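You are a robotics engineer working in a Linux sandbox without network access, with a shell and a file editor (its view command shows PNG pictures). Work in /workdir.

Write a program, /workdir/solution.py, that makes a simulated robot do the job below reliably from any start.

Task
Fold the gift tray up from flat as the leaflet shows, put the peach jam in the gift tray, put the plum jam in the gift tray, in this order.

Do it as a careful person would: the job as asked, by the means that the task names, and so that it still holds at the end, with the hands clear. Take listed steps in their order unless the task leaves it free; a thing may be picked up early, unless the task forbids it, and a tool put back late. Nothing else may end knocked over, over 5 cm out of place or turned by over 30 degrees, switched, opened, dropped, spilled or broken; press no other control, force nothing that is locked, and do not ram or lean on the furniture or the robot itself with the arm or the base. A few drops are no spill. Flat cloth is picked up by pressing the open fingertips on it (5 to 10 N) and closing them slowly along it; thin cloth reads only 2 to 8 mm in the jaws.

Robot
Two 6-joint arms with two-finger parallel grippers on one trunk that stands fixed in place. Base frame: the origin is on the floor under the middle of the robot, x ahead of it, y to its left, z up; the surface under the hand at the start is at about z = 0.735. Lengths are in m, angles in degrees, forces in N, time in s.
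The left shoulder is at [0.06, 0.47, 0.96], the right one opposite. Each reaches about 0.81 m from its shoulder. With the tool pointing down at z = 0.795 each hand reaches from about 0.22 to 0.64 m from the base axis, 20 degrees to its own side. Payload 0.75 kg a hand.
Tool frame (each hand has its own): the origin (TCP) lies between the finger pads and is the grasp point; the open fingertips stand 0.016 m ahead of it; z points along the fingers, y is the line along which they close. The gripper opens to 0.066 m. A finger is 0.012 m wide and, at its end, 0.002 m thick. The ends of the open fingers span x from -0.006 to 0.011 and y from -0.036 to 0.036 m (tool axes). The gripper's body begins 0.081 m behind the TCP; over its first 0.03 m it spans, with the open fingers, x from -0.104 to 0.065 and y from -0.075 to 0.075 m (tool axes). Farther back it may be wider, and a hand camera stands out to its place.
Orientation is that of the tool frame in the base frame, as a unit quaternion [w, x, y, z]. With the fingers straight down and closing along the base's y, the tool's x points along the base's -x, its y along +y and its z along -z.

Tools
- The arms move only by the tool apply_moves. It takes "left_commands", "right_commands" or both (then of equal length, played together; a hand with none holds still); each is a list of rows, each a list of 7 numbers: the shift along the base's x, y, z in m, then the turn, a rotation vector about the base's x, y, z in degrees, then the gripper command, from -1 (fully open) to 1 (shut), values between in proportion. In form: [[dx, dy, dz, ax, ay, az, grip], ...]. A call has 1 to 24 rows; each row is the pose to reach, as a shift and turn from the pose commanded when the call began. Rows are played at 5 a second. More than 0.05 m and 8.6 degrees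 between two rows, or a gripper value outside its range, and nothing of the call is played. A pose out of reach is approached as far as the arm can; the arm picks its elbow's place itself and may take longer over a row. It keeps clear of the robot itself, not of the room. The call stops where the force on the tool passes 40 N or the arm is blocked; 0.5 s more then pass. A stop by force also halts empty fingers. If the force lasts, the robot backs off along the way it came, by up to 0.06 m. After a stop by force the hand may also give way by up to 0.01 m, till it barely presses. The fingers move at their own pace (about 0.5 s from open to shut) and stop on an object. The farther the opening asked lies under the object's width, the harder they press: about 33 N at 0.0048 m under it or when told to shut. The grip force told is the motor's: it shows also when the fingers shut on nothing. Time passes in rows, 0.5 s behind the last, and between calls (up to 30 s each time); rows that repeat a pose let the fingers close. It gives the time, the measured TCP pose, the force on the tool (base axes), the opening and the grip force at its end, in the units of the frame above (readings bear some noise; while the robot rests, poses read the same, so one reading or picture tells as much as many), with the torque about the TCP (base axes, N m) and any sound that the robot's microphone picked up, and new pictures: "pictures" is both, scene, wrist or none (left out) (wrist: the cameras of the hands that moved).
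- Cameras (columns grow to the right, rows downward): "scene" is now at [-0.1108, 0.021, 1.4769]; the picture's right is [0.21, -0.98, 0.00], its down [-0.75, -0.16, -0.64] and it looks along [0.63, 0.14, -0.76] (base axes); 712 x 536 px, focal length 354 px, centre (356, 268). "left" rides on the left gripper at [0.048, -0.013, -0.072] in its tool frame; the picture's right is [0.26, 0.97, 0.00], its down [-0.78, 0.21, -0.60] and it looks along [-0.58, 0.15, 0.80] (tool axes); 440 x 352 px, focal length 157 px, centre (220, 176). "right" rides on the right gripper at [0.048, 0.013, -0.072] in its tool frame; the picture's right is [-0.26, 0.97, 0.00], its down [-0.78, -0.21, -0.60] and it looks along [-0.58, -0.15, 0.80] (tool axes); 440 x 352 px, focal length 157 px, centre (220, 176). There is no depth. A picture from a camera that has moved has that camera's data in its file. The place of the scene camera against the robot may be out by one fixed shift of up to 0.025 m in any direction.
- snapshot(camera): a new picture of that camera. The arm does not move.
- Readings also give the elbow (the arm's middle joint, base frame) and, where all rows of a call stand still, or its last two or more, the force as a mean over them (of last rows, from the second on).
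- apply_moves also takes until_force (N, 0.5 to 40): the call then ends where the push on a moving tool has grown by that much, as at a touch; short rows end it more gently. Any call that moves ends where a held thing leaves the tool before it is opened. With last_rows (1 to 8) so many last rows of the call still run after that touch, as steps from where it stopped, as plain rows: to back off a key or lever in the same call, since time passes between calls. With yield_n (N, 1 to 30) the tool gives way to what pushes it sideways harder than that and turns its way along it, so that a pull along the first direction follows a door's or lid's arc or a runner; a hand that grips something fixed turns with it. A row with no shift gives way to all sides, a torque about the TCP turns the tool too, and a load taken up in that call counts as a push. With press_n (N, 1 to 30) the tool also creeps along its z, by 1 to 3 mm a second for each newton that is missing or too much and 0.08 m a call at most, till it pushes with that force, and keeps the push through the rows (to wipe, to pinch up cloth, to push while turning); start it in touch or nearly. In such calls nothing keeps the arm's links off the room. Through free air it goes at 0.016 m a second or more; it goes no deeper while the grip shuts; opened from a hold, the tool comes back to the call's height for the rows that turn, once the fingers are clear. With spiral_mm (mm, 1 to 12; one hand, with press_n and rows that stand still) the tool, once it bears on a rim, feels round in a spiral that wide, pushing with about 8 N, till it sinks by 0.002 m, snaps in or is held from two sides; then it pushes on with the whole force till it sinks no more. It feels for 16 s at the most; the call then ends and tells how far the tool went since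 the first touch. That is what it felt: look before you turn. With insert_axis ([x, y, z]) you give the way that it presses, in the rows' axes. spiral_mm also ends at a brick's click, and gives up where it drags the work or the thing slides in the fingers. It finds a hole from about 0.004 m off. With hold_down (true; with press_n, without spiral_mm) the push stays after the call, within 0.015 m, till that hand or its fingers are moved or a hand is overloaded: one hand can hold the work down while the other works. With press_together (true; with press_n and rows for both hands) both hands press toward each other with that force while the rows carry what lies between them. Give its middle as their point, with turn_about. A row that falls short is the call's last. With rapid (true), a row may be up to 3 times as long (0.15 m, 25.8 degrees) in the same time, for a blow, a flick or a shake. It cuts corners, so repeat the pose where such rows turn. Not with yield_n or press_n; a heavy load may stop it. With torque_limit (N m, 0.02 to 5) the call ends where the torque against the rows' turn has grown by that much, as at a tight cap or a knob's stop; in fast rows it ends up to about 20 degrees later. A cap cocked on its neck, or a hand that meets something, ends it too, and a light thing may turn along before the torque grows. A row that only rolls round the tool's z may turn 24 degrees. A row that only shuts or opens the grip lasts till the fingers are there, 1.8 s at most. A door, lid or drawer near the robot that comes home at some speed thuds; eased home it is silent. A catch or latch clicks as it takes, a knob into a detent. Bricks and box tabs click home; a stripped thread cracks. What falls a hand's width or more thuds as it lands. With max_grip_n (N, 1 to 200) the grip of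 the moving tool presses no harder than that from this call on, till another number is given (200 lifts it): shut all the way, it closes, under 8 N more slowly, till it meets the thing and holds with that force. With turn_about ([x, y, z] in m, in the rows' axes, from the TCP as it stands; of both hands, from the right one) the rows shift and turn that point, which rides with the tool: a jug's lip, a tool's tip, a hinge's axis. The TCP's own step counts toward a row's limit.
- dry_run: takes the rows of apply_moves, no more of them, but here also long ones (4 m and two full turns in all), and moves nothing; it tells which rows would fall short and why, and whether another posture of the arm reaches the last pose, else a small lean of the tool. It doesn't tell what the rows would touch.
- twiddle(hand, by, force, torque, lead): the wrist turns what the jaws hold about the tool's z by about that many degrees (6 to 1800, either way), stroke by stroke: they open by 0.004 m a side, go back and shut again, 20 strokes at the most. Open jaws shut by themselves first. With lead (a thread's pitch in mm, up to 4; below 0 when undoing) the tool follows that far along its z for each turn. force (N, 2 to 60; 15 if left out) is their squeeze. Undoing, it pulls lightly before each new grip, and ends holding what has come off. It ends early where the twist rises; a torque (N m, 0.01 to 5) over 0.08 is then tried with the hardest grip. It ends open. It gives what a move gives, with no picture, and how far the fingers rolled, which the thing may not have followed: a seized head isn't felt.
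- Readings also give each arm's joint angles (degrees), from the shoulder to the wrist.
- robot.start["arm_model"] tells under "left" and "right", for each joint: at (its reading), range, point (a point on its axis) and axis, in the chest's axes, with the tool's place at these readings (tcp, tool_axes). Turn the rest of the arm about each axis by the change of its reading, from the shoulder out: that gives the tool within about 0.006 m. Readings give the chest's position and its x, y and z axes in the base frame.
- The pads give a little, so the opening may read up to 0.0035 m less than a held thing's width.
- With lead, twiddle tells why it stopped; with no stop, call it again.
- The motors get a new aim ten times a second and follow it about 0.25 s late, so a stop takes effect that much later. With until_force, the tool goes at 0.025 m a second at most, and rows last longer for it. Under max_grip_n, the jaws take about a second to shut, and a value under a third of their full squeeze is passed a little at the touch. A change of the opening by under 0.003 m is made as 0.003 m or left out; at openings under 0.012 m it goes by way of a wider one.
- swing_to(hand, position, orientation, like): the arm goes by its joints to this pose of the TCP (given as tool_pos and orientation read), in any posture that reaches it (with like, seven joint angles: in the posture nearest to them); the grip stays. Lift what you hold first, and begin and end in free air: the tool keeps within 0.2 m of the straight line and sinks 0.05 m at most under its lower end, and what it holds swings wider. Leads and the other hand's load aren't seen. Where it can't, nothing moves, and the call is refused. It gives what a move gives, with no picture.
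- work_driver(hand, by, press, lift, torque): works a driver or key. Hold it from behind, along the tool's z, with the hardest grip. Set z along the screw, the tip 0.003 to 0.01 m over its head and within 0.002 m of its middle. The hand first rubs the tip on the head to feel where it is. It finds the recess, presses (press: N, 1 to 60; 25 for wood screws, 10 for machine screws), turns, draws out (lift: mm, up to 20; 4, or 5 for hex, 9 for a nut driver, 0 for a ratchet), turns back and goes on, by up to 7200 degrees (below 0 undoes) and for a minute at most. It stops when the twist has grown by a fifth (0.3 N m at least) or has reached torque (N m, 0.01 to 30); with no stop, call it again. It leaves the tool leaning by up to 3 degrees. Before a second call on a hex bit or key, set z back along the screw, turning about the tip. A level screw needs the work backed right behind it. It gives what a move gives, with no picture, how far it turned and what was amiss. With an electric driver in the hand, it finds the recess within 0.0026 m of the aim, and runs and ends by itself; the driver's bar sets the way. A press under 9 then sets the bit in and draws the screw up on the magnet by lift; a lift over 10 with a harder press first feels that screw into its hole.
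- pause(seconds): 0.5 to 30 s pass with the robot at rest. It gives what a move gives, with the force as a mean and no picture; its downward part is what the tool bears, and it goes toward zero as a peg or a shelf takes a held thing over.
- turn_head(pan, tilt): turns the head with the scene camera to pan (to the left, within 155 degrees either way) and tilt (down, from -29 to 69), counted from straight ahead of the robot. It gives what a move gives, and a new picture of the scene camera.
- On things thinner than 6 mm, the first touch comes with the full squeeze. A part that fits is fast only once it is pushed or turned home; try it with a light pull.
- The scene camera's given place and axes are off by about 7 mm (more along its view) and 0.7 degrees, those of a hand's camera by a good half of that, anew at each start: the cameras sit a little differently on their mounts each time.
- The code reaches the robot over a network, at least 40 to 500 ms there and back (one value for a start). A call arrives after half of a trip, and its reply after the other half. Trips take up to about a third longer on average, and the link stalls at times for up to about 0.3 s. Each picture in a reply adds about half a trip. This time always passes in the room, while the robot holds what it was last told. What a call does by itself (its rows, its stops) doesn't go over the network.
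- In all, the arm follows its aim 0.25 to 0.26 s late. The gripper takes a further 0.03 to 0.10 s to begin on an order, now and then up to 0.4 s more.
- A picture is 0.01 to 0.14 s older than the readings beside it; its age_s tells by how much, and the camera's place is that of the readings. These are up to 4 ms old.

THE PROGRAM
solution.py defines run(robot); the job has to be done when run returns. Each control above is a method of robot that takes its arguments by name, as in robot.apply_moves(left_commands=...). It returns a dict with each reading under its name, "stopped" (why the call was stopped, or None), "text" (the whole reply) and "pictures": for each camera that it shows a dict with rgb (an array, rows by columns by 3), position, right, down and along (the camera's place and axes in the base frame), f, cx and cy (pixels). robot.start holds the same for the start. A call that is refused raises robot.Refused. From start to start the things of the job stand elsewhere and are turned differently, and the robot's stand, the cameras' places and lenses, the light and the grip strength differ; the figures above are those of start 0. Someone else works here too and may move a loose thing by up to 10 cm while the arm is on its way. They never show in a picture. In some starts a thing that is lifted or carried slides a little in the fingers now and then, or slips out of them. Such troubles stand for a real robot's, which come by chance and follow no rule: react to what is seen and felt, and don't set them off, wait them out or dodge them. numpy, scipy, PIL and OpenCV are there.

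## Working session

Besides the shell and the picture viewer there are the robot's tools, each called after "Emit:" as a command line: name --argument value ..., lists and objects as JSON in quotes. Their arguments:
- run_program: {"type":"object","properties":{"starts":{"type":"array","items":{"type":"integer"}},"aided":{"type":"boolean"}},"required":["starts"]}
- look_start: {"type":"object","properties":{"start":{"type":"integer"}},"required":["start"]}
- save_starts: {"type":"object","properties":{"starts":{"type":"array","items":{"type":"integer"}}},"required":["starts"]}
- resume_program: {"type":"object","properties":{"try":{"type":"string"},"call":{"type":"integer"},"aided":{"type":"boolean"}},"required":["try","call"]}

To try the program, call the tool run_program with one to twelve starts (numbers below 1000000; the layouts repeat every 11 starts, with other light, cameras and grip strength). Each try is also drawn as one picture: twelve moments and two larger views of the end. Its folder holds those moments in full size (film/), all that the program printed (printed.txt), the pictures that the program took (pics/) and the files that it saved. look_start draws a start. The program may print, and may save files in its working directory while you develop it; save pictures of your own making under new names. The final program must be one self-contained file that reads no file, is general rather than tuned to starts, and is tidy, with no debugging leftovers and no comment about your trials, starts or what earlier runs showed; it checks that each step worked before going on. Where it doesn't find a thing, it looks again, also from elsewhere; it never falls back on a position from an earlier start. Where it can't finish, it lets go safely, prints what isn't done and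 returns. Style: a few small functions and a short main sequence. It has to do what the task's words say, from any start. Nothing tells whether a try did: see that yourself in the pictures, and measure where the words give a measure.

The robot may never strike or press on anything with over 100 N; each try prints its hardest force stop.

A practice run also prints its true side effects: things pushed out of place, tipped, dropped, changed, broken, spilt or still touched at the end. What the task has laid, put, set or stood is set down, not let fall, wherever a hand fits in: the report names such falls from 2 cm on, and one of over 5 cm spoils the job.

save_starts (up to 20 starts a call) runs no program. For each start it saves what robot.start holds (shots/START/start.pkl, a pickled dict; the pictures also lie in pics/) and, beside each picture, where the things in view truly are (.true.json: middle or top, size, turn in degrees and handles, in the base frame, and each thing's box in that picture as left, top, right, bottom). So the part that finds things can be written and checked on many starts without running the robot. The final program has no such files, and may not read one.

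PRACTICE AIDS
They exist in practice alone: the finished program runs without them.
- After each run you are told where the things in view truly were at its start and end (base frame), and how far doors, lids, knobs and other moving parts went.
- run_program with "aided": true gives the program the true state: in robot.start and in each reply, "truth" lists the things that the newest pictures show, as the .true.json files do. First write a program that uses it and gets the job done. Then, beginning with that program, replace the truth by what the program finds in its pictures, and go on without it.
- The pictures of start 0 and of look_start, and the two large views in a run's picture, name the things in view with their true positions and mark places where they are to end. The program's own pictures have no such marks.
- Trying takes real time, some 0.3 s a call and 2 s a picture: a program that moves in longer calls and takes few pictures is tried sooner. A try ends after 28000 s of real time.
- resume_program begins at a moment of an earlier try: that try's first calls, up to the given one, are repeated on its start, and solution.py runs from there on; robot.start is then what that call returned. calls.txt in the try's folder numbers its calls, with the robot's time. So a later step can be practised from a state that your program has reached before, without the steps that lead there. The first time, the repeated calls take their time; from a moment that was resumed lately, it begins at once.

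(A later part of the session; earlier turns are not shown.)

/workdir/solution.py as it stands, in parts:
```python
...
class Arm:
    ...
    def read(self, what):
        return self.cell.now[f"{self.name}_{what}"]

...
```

```bash
cd /workdir; cat b.sh; wc -l src/*; ./b.sh; python3 -c "import ast;ast.parse(open('solution.py').read())"; ls runs | tail -12
```

```text
#!/bin/bash
# b.sh final | b.sh [extra dev file]
cd /workdir/src
if [ "$1" = final ]; then cat [a-f]_*.py > ../solution.py; else cat [a-f]_*.py z_dev.py "$@" > ../solution.py; fi
python3 -m py_compile ../solution.py && rm -rf ../__pycache__
  259 src/a_arm.py
  368 src/b_tray.py
  122 src/c_cell.py
  391 src/d_fold.py
  174 src/e_jar.py
   28 src/f_main.py
   95 src/z_dev.py
 1437 total
090_start110
090_start111
090_start112
090_start113
090_start114
091_start107
092_start20316
092_start377001
092_start48
092_start5115
092_start640217
092_start901234
```

```bash
cd /workdir; cat src/a_arm.py src/c_cell.py
```

```text
"""Fold the gift tray up from flat, then put the peach jam and the plum jam in it.

Lengths in the base frame are in m, those on the tray and between the jaws in mm; angles are in degrees.
"""
import re
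from contextlib import suppress
from typing import NamedTuple

import cv2
import numpy as np
from numpy.linalg import norm
from scipy import ndimage
from scipy.optimize import least_squares
from scipy.spatial.transform import Rotation

TABLE = 0.735
UP = np.array([0.0, 0.0, 1.0])
DOWN = np.diag([-1.0, 1.0, -1.0])


class Trouble(Exception):
    """A step cannot go on as planned."""


# ---------------------------------------------------------------- geometry

def vec(*numbers):
    return np.array(numbers, float)


def wrap(angle, period=360):
    return (angle + period / 2) % period - period / 2


def cos_sin(angle):
    return np.cos(np.radians(angle)), np.sin(np.radians(angle))


def heading(angle):
    return vec(*cos_sin(angle), 0)


def bearing(direction):
    return np.degrees(np.arctan2(direction[1], direction[0]))


def turned(rotation_vector):
    return Rotation.from_rotvec(rotation_vector, degrees=True).as_matrix()


def turn_between(old, new):
    return Rotation.from_matrix(new @ old.T).as_rotvec(degrees=True)


def hand_axes(look, toward=0.0, tilt=0.0):
    """A hand that points down, its camera facing heading `look`, its fingers tilted toward heading `toward`."""
    return turned(heading(toward - 90) * tilt) @ turned(UP * look) @ DOWN


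# ---------------------------------------------------------------- arms

TIP = vec(0.003, 0, 0.016)                     # between the fingertips, in the tool frame
JOINTS = [0, 1, 3, 4, 5, 6]                    # the entries of a joint reading that move
SOFTNESS = vec(0.12, 0.17, 0.17, 1, 0.5, 1)    # degrees that each joint gives per N m
OPEN, SHUT = 66, 0


class Aim(NamedTuple):
    """Where the fingertips are to be, and with what force they are to push there."""
    tip: np.ndarray
    axes: np.ndarray
    jaws: float
    push: np.ndarray = vec(0, 0, 0)
    resting: bool = False

    def by(self, shift):
        return self._replace(tip=self.tip + shift, push=vec(0, 0, 0), resting=False)

    def raised(self, mm):
        return self.by(UP * mm / 1000)

    def opened(self, jaws):
        return self._replace(jaws=jaws)

    def pushing(self, force):
        return self._replace(push=force)

    def leaning(self, newtons):
        return self._replace(push=-UP * newtons, resting=True)


class Row(NamedTuple):
    """An aim, the joints' angles and last directions there, and the pose that the motors are told for it."""
    aim: Aim
    joints: np.ndarray
    drift: np.ndarray
    position: np.ndarray
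    axes: np.ndarray


class Chain:
    """The kinematics of one arm."""

    def __init__(self, model, chest):
        self.zero, self.limits, self.axes, points = (np.array(model[k])[JOINTS] for k in ("at", "range", "axis", "point"))
        self.points, self.tcp = points + chest, np.add(model["tcp"], chest)
        self.tool = Rotation.from_matrix(np.transpose(model["tool_axes"])).as_matrix()

    def forward(self, joints):
        """The tool's place, its axes and the Jacobian."""
        axes, shift, lines = np.eye(3), np.zeros(3), []
        for axis, point, step in zip(self.axes, self.points, turned(self.axes * (joints - self.zero)[:, None])):
            lines.append((axes @ axis, axes @ point + shift))
            axes, shift = axes @ step, shift + axes @ (point - step @ point)
        place, (spin, pivot) = axes @ self.tcp + shift, np.swapaxes(lines, 0, 1)
        return place, axes @ self.tool, np.c_[np.cross(spin, place - pivot), spin].T

    def inverse(self, place, axes, joints):
        for _ in range(100):
            at, at_axes, jacobian = self.forward(joints)
            miss = np.r_[place - at, np.radians(turn_between(at_axes, axes))]
            if abs(miss).max() < 1e-5:
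                break
            step = np.degrees(np.linalg.solve(jacobian.T @ jacobian + 1e-5 * np.eye(6), jacobian.T @ miss))
            joints = np.clip(joints + step * min(1, 15 / abs(step).max()), *self.limits.T)
        if norm(miss) > 0.002:
            raise Trouble("a pose is out of reach")
        return joints


class Arm:
    """One arm, steered by its fingertips, with allowance for the joints' offsets, friction and softness."""

    def __init__(self, cell, name):
        self.cell, self.name, self.sign = cell, name, 1 if name == "left" else -1
        self.chain = Chain(cell.now["arm_model"][name], cell.now["chest position"])
        self.shoulder = self.chain.points[1]
        self.learnt = np.zeros((2, 6))
        self.row, self.in_step = self.row_here(OPEN), False

    @property
    def aim(self):
        return self.row.aim

    @property
    def offsets(self):
        return self.cell.belief.mean[CAMERA[self.name]]

    def read(self, what):
        return self.cell.now[f"{self.name}_{what}"]

    def width(self):
        return 1000 * self.read("gripper_width")

    def read_pose(self):
        return np.array(self.read("tool_pos")), Rotation.from_quat(np.roll(self.read("orientation"), -1)).as_matrix()

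    def read_joints(self):
        return self.chain.inverse(*self.read_pose(), np.array(self.read("joint angles"))[JOINTS])

    def aim_of(self, joints, jaws):
        place, axes, _ = self.chain.forward(joints)
        return Aim(place + axes @ TIP, axes, jaws)

    def row_here(self, jaws):
        joints = self.read_joints() + self.offsets
        return Row(self.aim_of(joints, jaws), joints, np.zeros(6), *self.read_pose())

    def correct(self, change):
        """Take up a change in the estimate of the joints' offsets."""
        joints = self.row.joints + change
        tip, axes = self.aim_of(joints, SHUT)[:2]
        self.row = self.row._replace(joints=joints, aim=self.aim._replace(tip=tip, axes=axes))

    def distance(self, point):
        return norm((point - self.shoulder)[:2])

    def posture(self, aim):
        """The joint angles for an aim, elbow up."""
        outward = bearing(aim.tip - 0.2 * aim.axes[:, 2] - self.shoulder)
        guess = vec(-self.sign * outward, 40, 80, 0, 60, wrap(self.sign * (bearing(-aim.axes[:, 0]) - outward)))
        return self.chain.inverse(aim.tip - aim.axes @ TIP, aim.axes, guess)

    def row_for(self, aim, last):
        joints = self.chain.inverse(aim.tip - aim.axes @ TIP, aim.axes, last.joints)
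        drift = vec(0, 1, 0, 0, 0, 0) if aim.resting else np.clip(last.drift + 10 * (joints - last.joints), -1, 1)
        jacobian = self.chain.forward(joints)[2]
        rising = vec(-0.16, 0.25, 0.05, -0.2, -0.3, -0.2) + self.learnt[0]
        falling = vec(0.16, -0.5 - 6 * jacobian[2, 1], 0.95, 0.18, 0.22, 0.2) + self.learnt[1]
        lag = (rising * (1 + drift) + falling * (1 - drift)) / 2
        give = SOFTNESS * (jacobian.T @ np.r_[aim.push, np.cross(aim.axes @ TIP, aim.push)])
        return Row(aim, joints, drift, *self.chain.forward(joints - self.offsets - lag + give)[:2])

    def plan(self, aims, step):
        """For each aim, the rows that lead to it in a straight line."""
        row, legs = self.row, []
        for aim in aims:
            start, rows = row.aim, []
            shift, turn, push = aim.tip - start.tip, turn_between(start.axes, aim.axes), aim.push - start.push
            count = int(max(norm(shift) / step, norm(turn) / max(5, 250 * step), norm(push) / 6) + 0.999) or 1
            for t in np.arange(1, count + 1) / count:
                last, row = row, self.row_for(aim._replace(
                    tip=start.tip + t * shift, axes=turned(t * turn) @ start.axes, push=start.push + t * push), row)
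                jump, twist = row.position - last.position, turn_between(last.axes, row.axes)
                if norm(jump) > 0.048 or norm(twist) > 8.4:
                    rows.append(row._replace(position=last.position + jump / 2, axes=turned(twist / 2) @ last.axes))
                rows.append(row)
            legs.append(rows)
        return legs

    def commands(self, rows):
        return [np.r_[row.position - self.row.position, turn_between(self.row.axes, row.axes),
                      1 - row.aim.jaws / 33].tolist() for row in rows]

    def swing(self, row):
        """Tell the motors a row's pose outright; later rows count from it."""
        orientation = np.roll(Rotation.from_matrix(row.axes).as_quat(), 1)
        self.cell.call("swing_to", hand=self.name, position=row.position.tolist(), orientation=orientation.tolist(),
                       like=np.insert(row.joints, 2, 0).tolist())
        self.row, self.in_step = row, True

    def start_over(self):
        """The robot has changed the pose that the motors are told; count from the measured one for now."""
        self.row, self.in_step = self.row_here(self.aim.jaws), False

    def astray(self):
        return norm(self.row_here(SHUT).aim.tip - self.aim.tip) > 0.02

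    def move(self, *aims, step=0.02, **options):
        self.cell.play({self: aims}, step, **options)

    def fly(self, *aims, step=0.02, **options):
        """Move through free air, and learn from the miss how far the joints lag."""
        self.move(*aims, step=step, **options)
        miss = self.read_joints() + self.offsets - self.row.joints
        if self.in_step and abs(miss).max() < 2:
            gain = vec(0.2, 0.4, 0.4, 0.15, 0.15, 0.15) * [self.row.drift > 0.99, self.row.drift < -0.99]
            self.learnt += gain * miss.clip(-0.6, 0.6)

    def brace(self, force):
        """Push on what the fingertips rest on, and make up for what the force reading falls short."""
        self.move(*[self.aim.pushing(force)] * 2)
        self.move(*[self.aim.pushing(force + np.clip(force + self.read("wrist_force"), -7, 7))] * 2)

    def travel(self, aim, height=0.125, **options):
        """Go to an aim over everything on the table."""
        start, end = (a.by(UP * max(0, TABLE + height - a.tip[2])) for a in (self.aim, aim))
        first, last = self.row.joints, self.posture(end)
        count = int(abs(last - first).max() / 30) + 1
        between = [aim._replace(tip=start.tip + t * (end.tip - start.tip), axes=self.chain.forward(first + t * (last - first))[1])
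                   for t in np.arange(1, count) / count]
        if not self.in_step:
            self.move(start, **options)
            self.swing(self.row)
        self.fly(start, *between, end, aim, step=0.03, **options)

    def parked(self):
        return Aim(self.shoulder + vec(0.3, -0.05 * self.sign, 0.02), hand_axes(0), OPEN)


# ---------------------------------------------------------------- the robot

HEAD_POSES = (8, 52), (-18, 52), (32, 48), (8, 64)


class Cell:
    """The robot's latest readings, its arms, and what it believes about the tray."""

    def __init__(self, robot):
        self.robot, self.now, self.belief = robot, robot.start, Belief()
        self.left, self.right = self.arms = Arm(self, "left"), Arm(self, "right")
        self.mounts, self.jars, self.head, self.clicks = {}, {}, None, 0
        self.creased = set()                   # the long walls that have been folded far enough to stay up
        self.tries = dict.fromkeys(END, 5)     # how often each end may still be pressed till its tabs click
        self.setbacks = 0                      # how often in a row a folding step has broken off

    def other(self, arm):
        return self.right if arm is self.left else self.left

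    def call(self, name, **arguments):
        try:
            reply = getattr(self.robot, name)(**arguments)
        except self.robot.Refused as refusal:
            raise Trouble(str(refusal)) from None
        if "left_tool_pos" in reply:
            self.now = reply
        self.clicks += reply["text"].count("click")
        return reply

    def play(self, aims, step=0.02, carrying=False, **options):
        """Lead one arm, or both in step, through their aims."""
        rows = {arm: [] for arm in aims}
        for legs in zip(*(arm.plan(way, step) for arm, way in aims.items())):
            for arm, leg in zip(aims, legs):
                rows[arm] += leg + leg[-1:] * (max(map(len, legs)) - len(leg))
        while any(rows.values()):
            reply = self.call("apply_moves", **{f"{arm.name}_commands": arm.commands(rows[arm][:24]) for arm in rows}, **options)
            stop = reply["stopped"] or ("out of reach" in reply["text"] and "a pose is out of reach")
            where = re.search(r"stopped in row (\d+)", reply["text"])
            played = int(where[1]) if where else 24
            for arm in rows:
                arm.row, arm.in_step = rows[arm][:played][-1], arm.in_step and "press_n" not in options
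                del rows[arm][:played - bool(stop)]
            if any(arm.aim.resting and arm.astray() for arm in self.arms if arm not in rows):
                stop = "the hand that held the tray down has backed off"
            if stop:
                self.take_stop(stop, harmless="left the tool" in stop and not carrying)

    def take_stop(self, stop, harmless):
        planned = [arm.row for arm in self.arms]
        for arm in self.arms:
            arm.start_over()
        if not harmless:
            raise Trouble(stop)
        for arm, row in zip(self.arms, planned):
            arm.swing(row)

    def wait(self, seconds):
        self.call("pause", seconds=seconds)

    def let_go(self):
        """Free both hands and draw them back along their fingers, the one that holds the work down last."""
        for arm in sorted(self.arms, key=lambda arm: arm.aim.resting):
            if arm.aim.tip[2] < TABLE + 0.12:
                free = arm.aim.raised(0).opened(max(arm.aim.jaws, min(OPEN, arm.width() + 20) * (arm.width() > 1)))
                arm.move(free, free, free.by(-0.04 * free.axes[:, 2]), free.by(0.04 * (UP - free.axes[:, 2])), max_grip_n=200)

    def park(self, *arms):
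        for arm in arms:
            if norm(arm.aim.tip - arm.parked().tip) > 0.03:
                arm.travel(arm.parked())

    def turn_head(self, pose):
        if pose != self.head:
            self.call("turn_head", pan=pose[0], tilt=pose[1])
            self.belief.loosen(CAMERA["scene"], [0.002] * 3 + [0.3] * 3)
            self.head = pose

    def view(self, arm=None):
        """A new picture from an arm's camera, or from the scene camera."""
        name = arm.name if arm else "scene"
        view = self.call("snapshot", camera=name)["pictures"][name]
        if arm:
            if name not in self.mounts:
                self.mounts[name] = find_mount(view, arm)
            place, axes = arm.read_pose()
            view = displaced(view, np.r_[axes @ self.mounts[name][:3], axes @ self.mounts[name][3:]])
            view.update(tcp=place, jacobian=arm.chain.forward(arm.read_joints())[2])
        distance = norm(view["position"] - vec(*self.belief.mean[:2], TABLE)) if arm else 0.9
        return dict(view, name=name, pixel_area=(100 * distance / view["f"]) ** 2, **colour_maps(view["rgb"]))

    def learn(self, method, *views):
        """Run one of the belief's methods, and pass on to the arms what it tells of their offsets."""
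        before = [arm.offsets.copy() for arm in self.arms]
        worked = method(*views)
        for arm, offsets in zip(self.arms, before):
            arm.correct(arm.offsets - offsets)
        return worked

    def without_jars(self, view):
        camera, rgb = corrected(view, self.belief.mean), view["rgb"].copy()
        for top in self.jars.values():
            rgb[jar_mask(camera, top, -0.006, JAR_HEIGHT + 0.006, JAR_RADIUS + 0.008)] = 0
        return dict(view, rgb=rgb, **colour_maps(rgb))

    def look(self, *arms):
        """Look at the tray with the scene camera and these arms' cameras."""
        self.belief.loosen(POSE, (0.004, 0.004, 1.6))
        for arm in arms:
            self.belief.loosen(CAMERA[arm.name], [0.1] * 3 + [0.4] * 3)
        if not self.learn(self.belief.update, [self.without_jars(self.view(arm)) for arm in (None, *arms)]):
            raise Trouble("the tray is not as expected")

    def find_tray(self):
        self.park(*self.arms)
        for pose in HEAD_POSES:
            self.turn_head(pose)
            if self.learn(self.belief.search, self.without_jars(self.view())):
                return
            self.belief.doubt_creases()
        raise Trouble("the tray is not to be seen")
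```

```bash
cd /workdir; cat src/b_tray.py
```

```text
# ---------------------------------------------------------------- the tray's shape

def mirrored(*half):
    return np.array(half + tuple((x, -y) for x, y in half[::-1]), float)


# The panels' outlines: the first number runs away from the crease, the second along it.
CARD = 0.003
FLOOR = mirrored((-93.2, 56.5), (93.2, 56.5))
LONG_WALL = mirrored((0, 90), (53.5, 90))
EAR_SHAPE = np.array([(0, 3), (47, 4), (52, 7), (52, 36), (27, 50), (0, 51.5)])
END_FLAP = mirrored((0, 58.5), (53.2, 58.5)), mirrored((0, 54.3), (6.7, 54.3)), mirrored((0, 54.2), (51, 51.6))
SLOT = np.array([(84.3, 18), (84.3, 42), (88.9, 42), (88.9, 18)])

# What is estimated: the tray's x, y and heading, its creases' angles, and what is amiss with each camera's pose.
# Walls are named by their side across the tray, ends by their side along it, ears by both.
POSE, CREASES = [0, 1, 2], slice(3, 15)
WALL = {1: 3, -1: 4}
EAR = {(1, 1): 5, (1, -1): 6, (-1, 1): 7, (-1, -1): 8}
END = {1: [9, 10, 11], -1: [12, 13, 14]}
CAMERA = {"left": slice(15, 21), "right": slice(21, 27), "scene": slice(27, 33)}

PRIED, RAISED, STANDING, UPRIGHT = 20, 35, 62, 89
FLAP_RAISED, FLAP_LOCKED = (49, 20, 2), (90, 86, 93)
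WALL_GUESSES, EAR_GUESSES = range(0, 101, 5), (-60, -45, -30, -15, 40, 60, 80, 95)
FLAP_GUESSES = ((0, 0, 0), (12, 5, 2), (25, 10, 0), (37, 15, 0), FLAP_RAISED, (52, 40, 15), (52, 55, 30), (55, 58, 55),
                (65, 65, 45), (75, 80, 50), FLAP_LOCKED)


def bent(away, normal, angle):
    c, s = cos_sin(angle)
    return c * away + s * normal, c * normal - s * away


def panels(state):
    """For each panel: origin, axis away from its crease, axis along it, inner normal and outline."""
    along, across, middle = heading(state[2]), heading(state[2] + 90), vec(state[0], state[1], TABLE + CARD / 2)
    found = [(middle, along, across, UP, FLOOR)]
    for side in WALL:
        origin = middle + side * across * 0.0565
        away, normal = bent(side * across, UP, state[WALL[side]])
        found.append((origin, away, along, normal, LONG_WALL))
        for end in END:
            ear_away, ear_normal = bent(end * along, normal, state[EAR[end, side]])
            found.append((origin + end * along * 0.09, ear_away, away, ear_normal, EAR_SHAPE))
    for end in END:
        origin, away, normal = middle + end * along * 0.0932, end * along, UP
        for crease, outline in zip(END[end], END_FLAP):
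            away, normal = bent(away, normal, state[crease])
            found.append((origin, away, across, normal, outline))
            origin = origin + away * outline[1, 0] / 1000
    return found


def edge_samples():
    """Points on the panels' edges: panel, place (2), direction of the edge (2), outward normal (2), on a slot."""
    loops = [(k, panel[4], False) for k, panel in enumerate(panels(np.zeros(15)))]
    loops += [(0, SLOT * corner, True) for corner in EAR]
    samples = []
    for panel, outline, slot in loops:
        for p, q in zip(outline, np.roll(outline, -1, 0)):
            tangent = (q - p) / norm(q - p)
            normal = vec(tangent[1], -tangent[0])
            normal *= np.sign(normal @ (p - outline.mean(0))) * (-1 if slot else 1)
            if not slot or norm(q - p) > 6:
                samples += [(panel, *(p + s * tangent), *tangent, *normal, slot) for s in np.arange(2.5, norm(q - p) - 2, 4)]
    return np.array(samples)


EDGES = edge_samples()


def panel_frames(state):
    return np.array([panel[:4] for panel in panels(state)])


def on_card(frames, samples, face, shift=0):
    """The samples' places in the base frame, on the given face of the card."""
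    frame, xy = frames[samples[:, 0].astype(int)], samples[:, 1:3] + shift
    return frame[:, 0] + (xy[:, :1] * frame[:, 1] + xy[:, 1:] * frame[:, 2]) / 1000 + face[:, None] * frame[:, 3] * CARD / 2


# ---------------------------------------------------------------- cameras

def project(camera, points):
    ray = points - camera["position"]
    depth = np.maximum(ray @ camera["along"], 0.01)
    flat = np.stack([ray @ camera["right"], ray @ camera["down"]], -1) / depth[..., None]
    return camera["f"] * flat + vec(camera["cx"], camera["cy"]) - 0.5


def pixel_grid(view):
    return np.moveaxis(np.indices(view["rgb"].shape[:2])[::-1], 0, -1)


def back_project(camera, pixels, z):
    flat = (pixels + 0.5 - vec(camera["cx"], camera["cy"])) / camera["f"]
    ray = flat[..., :1] * camera["right"] + flat[..., 1:] * camera["down"] + camera["along"]
    return camera["position"] + ray * (z - camera["position"][2]) / np.minimum(ray[..., 2:], -1e-3)


def displaced(camera, change, about=None):
    """The camera shifted by change[:3] and turned by change[3:]."""
    turn, about = turned(change[3:]), camera["position"] if about is None else about
    return dict(camera, position=about + change[:3] + turn @ (camera["position"] - about),
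                **{axis: turn @ camera[axis] for axis in ("right", "down", "along")})


def corrected(view, estimate):
    change = estimate[CAMERA[view["name"]]]
    if view["name"] == "scene":
        return displaced(view, change)
    change = view["jacobian"] @ change
    return displaced(view, np.r_[np.radians(change[:3]), change[3:]], view["tcp"])


def sample(image, pixels):
    return ndimage.map_coordinates(image, [pixels[..., 1], pixels[..., 0]], order=1, mode="nearest")


FINGER = np.array([(0.0109, 0.0403, 0.001), (0.008, 0.033, 0.016), (-0.002, 0.033, 0.016), (-0.0048, 0.033, 0.001)])


def finger_edges(camera):
    """Pixels on the outline of the open fingertips, and its normals there."""
    pixels, normals = [], []
    for side in (1, -1):
        corners = project(camera, FINGER * [1, side, 1])
        for a, b in zip(corners, corners[1:]):
            normal = vec(b[1] - a[1], a[0] - b[0]) / norm(b - a)
            pixels += [a + t * (b - a) for t in np.linspace(0.2, 0.8, 7)]
            normals += [normal * np.sign(normal @ (a - corners.mean(0)))] * 7
    return np.array(pixels), np.array(normals)


def find_mount(picture, arm):
    """How a hand camera truly sits in the tool frame, told from the dark open fingertips in its picture."""
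    place, axes = arm.read_pose()
    camera = dict(picture, position=(picture["position"] - place) @ axes,
                  **{axis: picture[axis] @ axes for axis in ("right", "down", "along")})
    light = cv2.GaussianBlur(picture["rgb"].max(2).astype("f4"), (0, 0), 0.7)
    capped = np.minimum(cv2.GaussianBlur(light, (0, 0), 1.0), 110)
    shifts = np.mgrid[-16:16.1:1.5, -16:16.1:1.5].reshape(2, -1).T / 1000
    depth, guesses = (FINGER.mean(0) * [1, 0, 1] - camera["position"]) @ camera["along"], []
    for ahead in np.arange(-0.018, 0.0181, 0.003):
        pixels, normals = finger_edges(displaced(camera, np.r_[ahead * camera["along"], 0, 0, 0]))
        pixels = pixels - (shifts * camera["f"] / (depth - ahead))[:, None]
        score = (sample(capped, pixels + 2.5 * normals) - 2 * sample(capped, pixels - 2.5 * normals)).mean(1)
        right, down = shifts[score.argmax()]
        guesses.append((score.max(), *(ahead * camera["along"] + right * camera["right"] + down * camera["down"]), 0, 0, 0))
    mount = np.array(max(guesses)[1:])
    for reach in (4, 3, 2):
        (pixels, normals), along = finger_edges(displaced(camera, mount)), np.arange(-reach - 1, reach + 1.01, 0.5)
        rise = np.maximum(np.gradient(sample(light, pixels[:, None] + along[:, None] * normals[:, None]), axis=1), 0)
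        rise = np.where(rise > 0.5 * rise.max(1, keepdims=True), rise, 0) ** 2
        seen = pixels + normals * (rise @ along / (rise.sum(1) + 1e-9))[:, None]
        mount = least_squares(
            lambda m: np.r_[((finger_edges(displaced(camera, m))[0] - seen) * normals).sum(1), m[:3] / 0.005, m[3:] / 0.4],
            mount, loss="soft_l1", f_scale=0.7, x_scale=[0.001] * 3 + [0.5] * 3).x
    return mount


# ---------------------------------------------------------------- seeing the tray

def colour_maps(rgb):
    """Maps that tell the red card from the table; `vote` is 1 on card, -1 off it, and 0 on what is dark or grey."""
    red, green, blue = np.moveaxis(cv2.GaussianBlur(rgb.astype("f4"), (0, 0), 0.6), 2, 0)
    ratio, lit = (red - green) / (red + green + 8), red * ((red > 1.3 * blue) | (red > 170))
    vote = ((ratio > 0.36) & (lit > 45)).astype("f4") - ((ratio < 0.3) & (lit > 55))
    return dict(redness=red - 1.9 * green + 0.45 * blue, ratio=ratio, lit=lit, vote=vote)


def fill(mask, camera, corners):
    """Draw the part of a convex polygon that lies before the camera."""
    depth = (corners - camera["position"]) @ camera["along"] - 0.015
    if depth.min() < 0:
        kept = []
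        for p, q, d, e in zip(corners, np.roll(corners, -1, 0), depth, np.roll(depth, -1)):
            kept += [p] * int(d >= 0) + ([p + (q - p) * d / (d - e)] if d * e < 0 else [])
        corners = np.array(kept)
    if len(corners):
        cv2.fillConvexPoly(mask, np.round(project(camera, corners) * 16).astype("i4"), 1, shift=4)


def silhouettes(views, estimate):
    faces = [origin + (outline[:, :1] * away + outline[:, 1:] * along) / 1000
             for origin, away, along, _, outline in panels(estimate)]
    for view in views:
        camera, mask = corrected(view, estimate), np.zeros(view["vote"].shape, "u1")
        for corners in faces:
            fill(mask, camera, corners)
        yield view, mask.view(bool)


def overlap(views, estimate):
    """Roughly how many cm2 of the modelled tray look like card, less those that do not."""
    return sum(view["vote"][mask].sum() * view["pixel_area"] for view, mask in silhouettes(views, estimate))


def hidden(camera, state, points, own):
    """Whether the rays to these points meet another panel than their own."""
    rays, met = points - camera["position"], np.zeros(len(points), bool)
    for k, (origin, away, along, normal, outline) in enumerate(panels(state)):
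        origin = origin + normal * CARD / 2 * np.sign((camera["position"] - origin) @ normal)
        t = (origin - camera["position"]) @ normal / (rays @ normal + 1e-12)
        hit, edge = 1000 * (camera["position"] + t[:, None] * rays - origin), np.roll(outline, -1, 0) - outline
        inside = (edge[:, 0] * ((hit @ along)[:, None] - outline[:, 1])
                  - edge[:, 1] * ((hit @ away)[:, None] - outline[:, 0])) / norm(edge, axis=1)
        met |= ((inside > -0.3).all(1) | (inside < 0.3).all(1)) & (t > 0) & (own != k)
    return met


def outline_points(camera, state, reach):
    """The edge samples that lie on the tray's outline in a picture, with their face, pixel and outward normal."""
    frames = panel_frames(state)
    frame = frames[EDGES[:, 0].astype(int)]
    face = np.sign(((camera["position"] - frame[:, 0]) * frame[:, 3]).sum(1))
    points = on_card(frames, EDGES, face)
    pixels = project(camera, points)
    tangent, outward = (project(camera, on_card(frames, EDGES, face, EDGES[:, k:k + 2])) - pixels for k in (3, 5))
    normals = tangent[:, ::-1] * [1, -1] / (norm(tangent, axis=1, keepdims=True) + 1e-9)
    scale = (normals * outward).sum(1)
    shown = ((pixels > 3) & (pixels < np.array(camera["lit"].shape[::-1]) - 4)).all(1)
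    shown &= (points - camera["position"]) @ camera["along"] > 0.02
    shown &= np.where(EDGES[:, 7], (abs(scale) > 0.55) & (reach < 4), abs(scale) > 0.08)
    for gap in (1, 3, 6):
        shown &= ~hidden(camera, state, on_card(frames, EDGES, face, gap * EDGES[:, 5:7]), EDGES[:, 0])
    return EDGES[shown], face[shown], pixels[shown], (normals * np.sign(scale)[:, None])[shown]


def match_edges(camera, state, reach):
    """Pair the outline's points with where the card's edge is seen, up to `reach` pixels along their normals."""
    samples, face, pixels, normals = outline_points(camera, state, reach)
    along = np.arange(-reach - 2.5, reach + 2.51, 0.5)
    lines = pixels[:, None] + along[:, None] * normals[:, None]
    redness, ratio, lit = (sample(camera[k], lines) for k in ("redness", "ratio", "lit"))
    card, other, at = (ratio > 0.36) & (lit > 45), (ratio < 0.3) & (lit > 55), np.arange(5, len(along) - 5)
    edge = card[:, at - 3] & card[:, at - 5] & ~card[:, at + 3] & (other[:, at + 3] | other[:, at + 5] | (samples[:, 7:] > 0))
    score = edge * (redness[:, at - 1] - redness[:, at + 1]) / (1 + (along[at] / reach) ** 2)
    found, near = score.max(1) > 8, at[score.argmax(1)][:, None] + np.arange(-3, 4)
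    fall = np.maximum(np.take_along_axis(redness, near - 1, 1) - np.take_along_axis(redness, near + 1, 1), 0) ** 2
    offset = (fall * along[near]).sum(1) / (fall.sum(1) + 1e-9)
    return samples[found], face[found], (pixels + offset[:, None] * normals)[found], normals[found]


def agreement(views, estimate):
    """The shares of the modelled tray's area and outline that look as they should, of all that is lit."""
    area, sides = [], []
    for view, mask in silhouettes(views, estimate):
        pixels, normals = outline_points(corrected(view, estimate), estimate, 4)[2:]
        area += list(view["vote"][ndimage.binary_erosion(mask)] * view["pixel_area"])
        sides += zip(sample(view["vote"], pixels - 2 * normals), -sample(view["vote"], pixels + 2 * normals))
    lit = [min(pair) > 0 for pair in sides if min(np.abs(pair)) > 0.5]
    return np.clip(area, 0, None).sum() / (np.abs(area).sum() + 1e-9), sum(lit) / max(len(lit), 60)


def climb(score, start, steps):
    """Pattern search for a higher score, along the entries that have a step."""
    best, moves = score(start), np.diag(steps)[steps > 0]
    for scale in (1, 0.5, 0.25):
        for _ in range(8):
            before = best
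            for move in np.r_[moves, -moves] * scale:
                if (value := score(start + move)) > best:
                    start, best = start + move, value
            if best == before:
                break
    return start


class Belief:
    """A Gaussian estimate of the tray, of the joints' offsets and of the scene camera's error."""

    FINE = np.r_[0.003, 0.003, 1.5, [4] * 12, [1.5] * 12, [np.inf] * 6]
    NUDGE = np.r_[1e-4, 1e-4, [0.05] * 13, [0.02] * 12, [1e-4] * 3, [0.02] * 3]

    def __init__(self):
        self.mean = np.zeros(33)
        self.cov = np.diag(np.r_[0.1, 0.1, 30, [0.3] * 12, [0.5, 0.6, 0.6, 2.5, 2.5, 3.5] * 2, [0.012] * 3, [0.7] * 3] ** 2)
        self.unsure = {}

    def loosen(self, entries, spread):
        entries = np.r_[entries]
        self.cov[entries, entries] += np.square(spread)

    def expect(self, entries, values, spread, others=()):
        """These entries have changed: likely to `values`, else to one of `others`."""
        self.mean[entries] = values
        self.loosen(entries, spread)
        if len(others):
            self.unsure[tuple(np.r_[entries])] = others

    def doubt(self, entries, others):
        self.expect(entries, self.mean[entries], 5, others)

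    def doubt_creases(self):
        for group, guesses in (WALL, WALL_GUESSES), (EAR, EAR_GUESSES), (END, FLAP_GUESSES):
            for entries in group.values():
                self.doubt(entries, guesses)

    def rough_fit(self, views):
        """Bring what is uncertain near enough for the edges to be matched, by the silhouette alone."""
        prior, estimate, spread = self.mean.copy(), self.mean.copy(), np.sqrt(np.diag(self.cov))
        steps = np.where(spread > self.FINE, np.minimum(spread, 4 * self.FINE), 0)
        for _ in range(2 if self.unsure else 1):
            for entries, others in self.unsure.items():
                entries, guesses = list(entries), np.tile(estimate, (len(others) + 1, 1))
                guesses[:, entries] = np.r_[[self.mean[entries]], np.reshape(others, (len(others), -1))]
                estimate = guesses[np.argmax([overlap(views, x) + 3 * (k == 0) for k, x in enumerate(guesses)])]
                prior[entries] = estimate[entries]
            estimate = climb(lambda x: overlap(views, x) - 0.3 * np.square((x - prior) / spread).sum(), estimate, steps)
        return prior, estimate

    def fine_fit(self, views, prior, estimate):
        """Robust Gauss-Newton fit of the model's outline to the card's edges."""
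        weight = np.linalg.inv(self.cov)
        free = np.r_[(slice(15), *(CAMERA[view["name"]] for view in views))]
        for widest in (10, 6, 4, 3, 2.5):
            reaches = [max(2.5, widest * (0.4 if view["name"] == "scene" else 1)) for view in views]
            pairs = [match_edges(corrected(view, estimate), estimate, reach) for view, reach in zip(views, reaches)]
            reach = np.repeat(reaches, [len(pair[0]) for pair in pairs])

            def misses(x):
                frames = panel_frames(x)
                return np.concatenate([((project(corrected(view, x), on_card(frames, samples, face)) - seen) * normals).sum(1)
                                       for view, (samples, face, seen, normals) in zip(views, pairs)])

            miss, slope, step = misses(estimate), np.zeros((len(reach), 33)), np.zeros(33)
            for k in free:
                slope[:, k] = (misses(estimate + np.diag(self.NUDGE)[k]) - miss) / self.NUDGE[k]
            for strictness in (1.5, 2.5, 4, 4):
                trust = 1 / (1 + ((miss + slope @ step) * strictness / reach) ** 2) / np.maximum(reach / 2, 1.5) ** 2
                information = slope.T * trust @ slope + weight
                step = -np.linalg.solve(information, slope.T * trust @ miss + weight @ (estimate - prior))
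            estimate = estimate + step
        return estimate, np.linalg.inv(information)

    def update(self, views):
        """Take in the views, if the tray shows in them about as believed; one view alone settles no crease."""
        for _ in range(2):
            mean, cov = self.fine_fit(views, *self.rough_fit(views))
            if np.greater(agreement(views, mean), (0.85, 0.75)).all():
                break
            self.loosen(CREASES, 6)
        else:
            return False
        self.mean, self.cov = mean, cov
        if len(views) > 1:
            self.unsure = {}
        for entries in self.unsure:
            self.loosen(entries, 5)
        return True

    def search(self, view):
        """Look for the tray anywhere on the table before the robot."""
        places = back_project(corrected(view, self.mean), pixel_grid(view), TABLE)
        near = (places[..., 0] > 0.15) & (places[..., 0] < 0.85) & (abs(places[..., 1]) < 0.55)
        labels = ndimage.label(ndimage.binary_closing((view["vote"] > 0) & near))[0]
        card = labels == 1 + np.bincount(labels.ravel(), minlength=2)[1:].argmax()
        if card.sum() * view["pixel_area"] < 80:
            return False
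        guesses = [np.r_[places[card].mean(0)[:2], self.mean[2] + turn, self.mean[3:]] for turn in range(-90, 90, 15)]
        guesses = [climb(lambda x: overlap([view], x), guess, np.r_[0.02, 0.02, 6, np.zeros(30)])
                   for guess in sorted(guesses, key=lambda x: -overlap([view], x))[:3]]
        self.expect(POSE, max(guesses, key=lambda x: overlap([view], x))[POSE], (0.02, 0.02, 5))
        return self.update([view])
```

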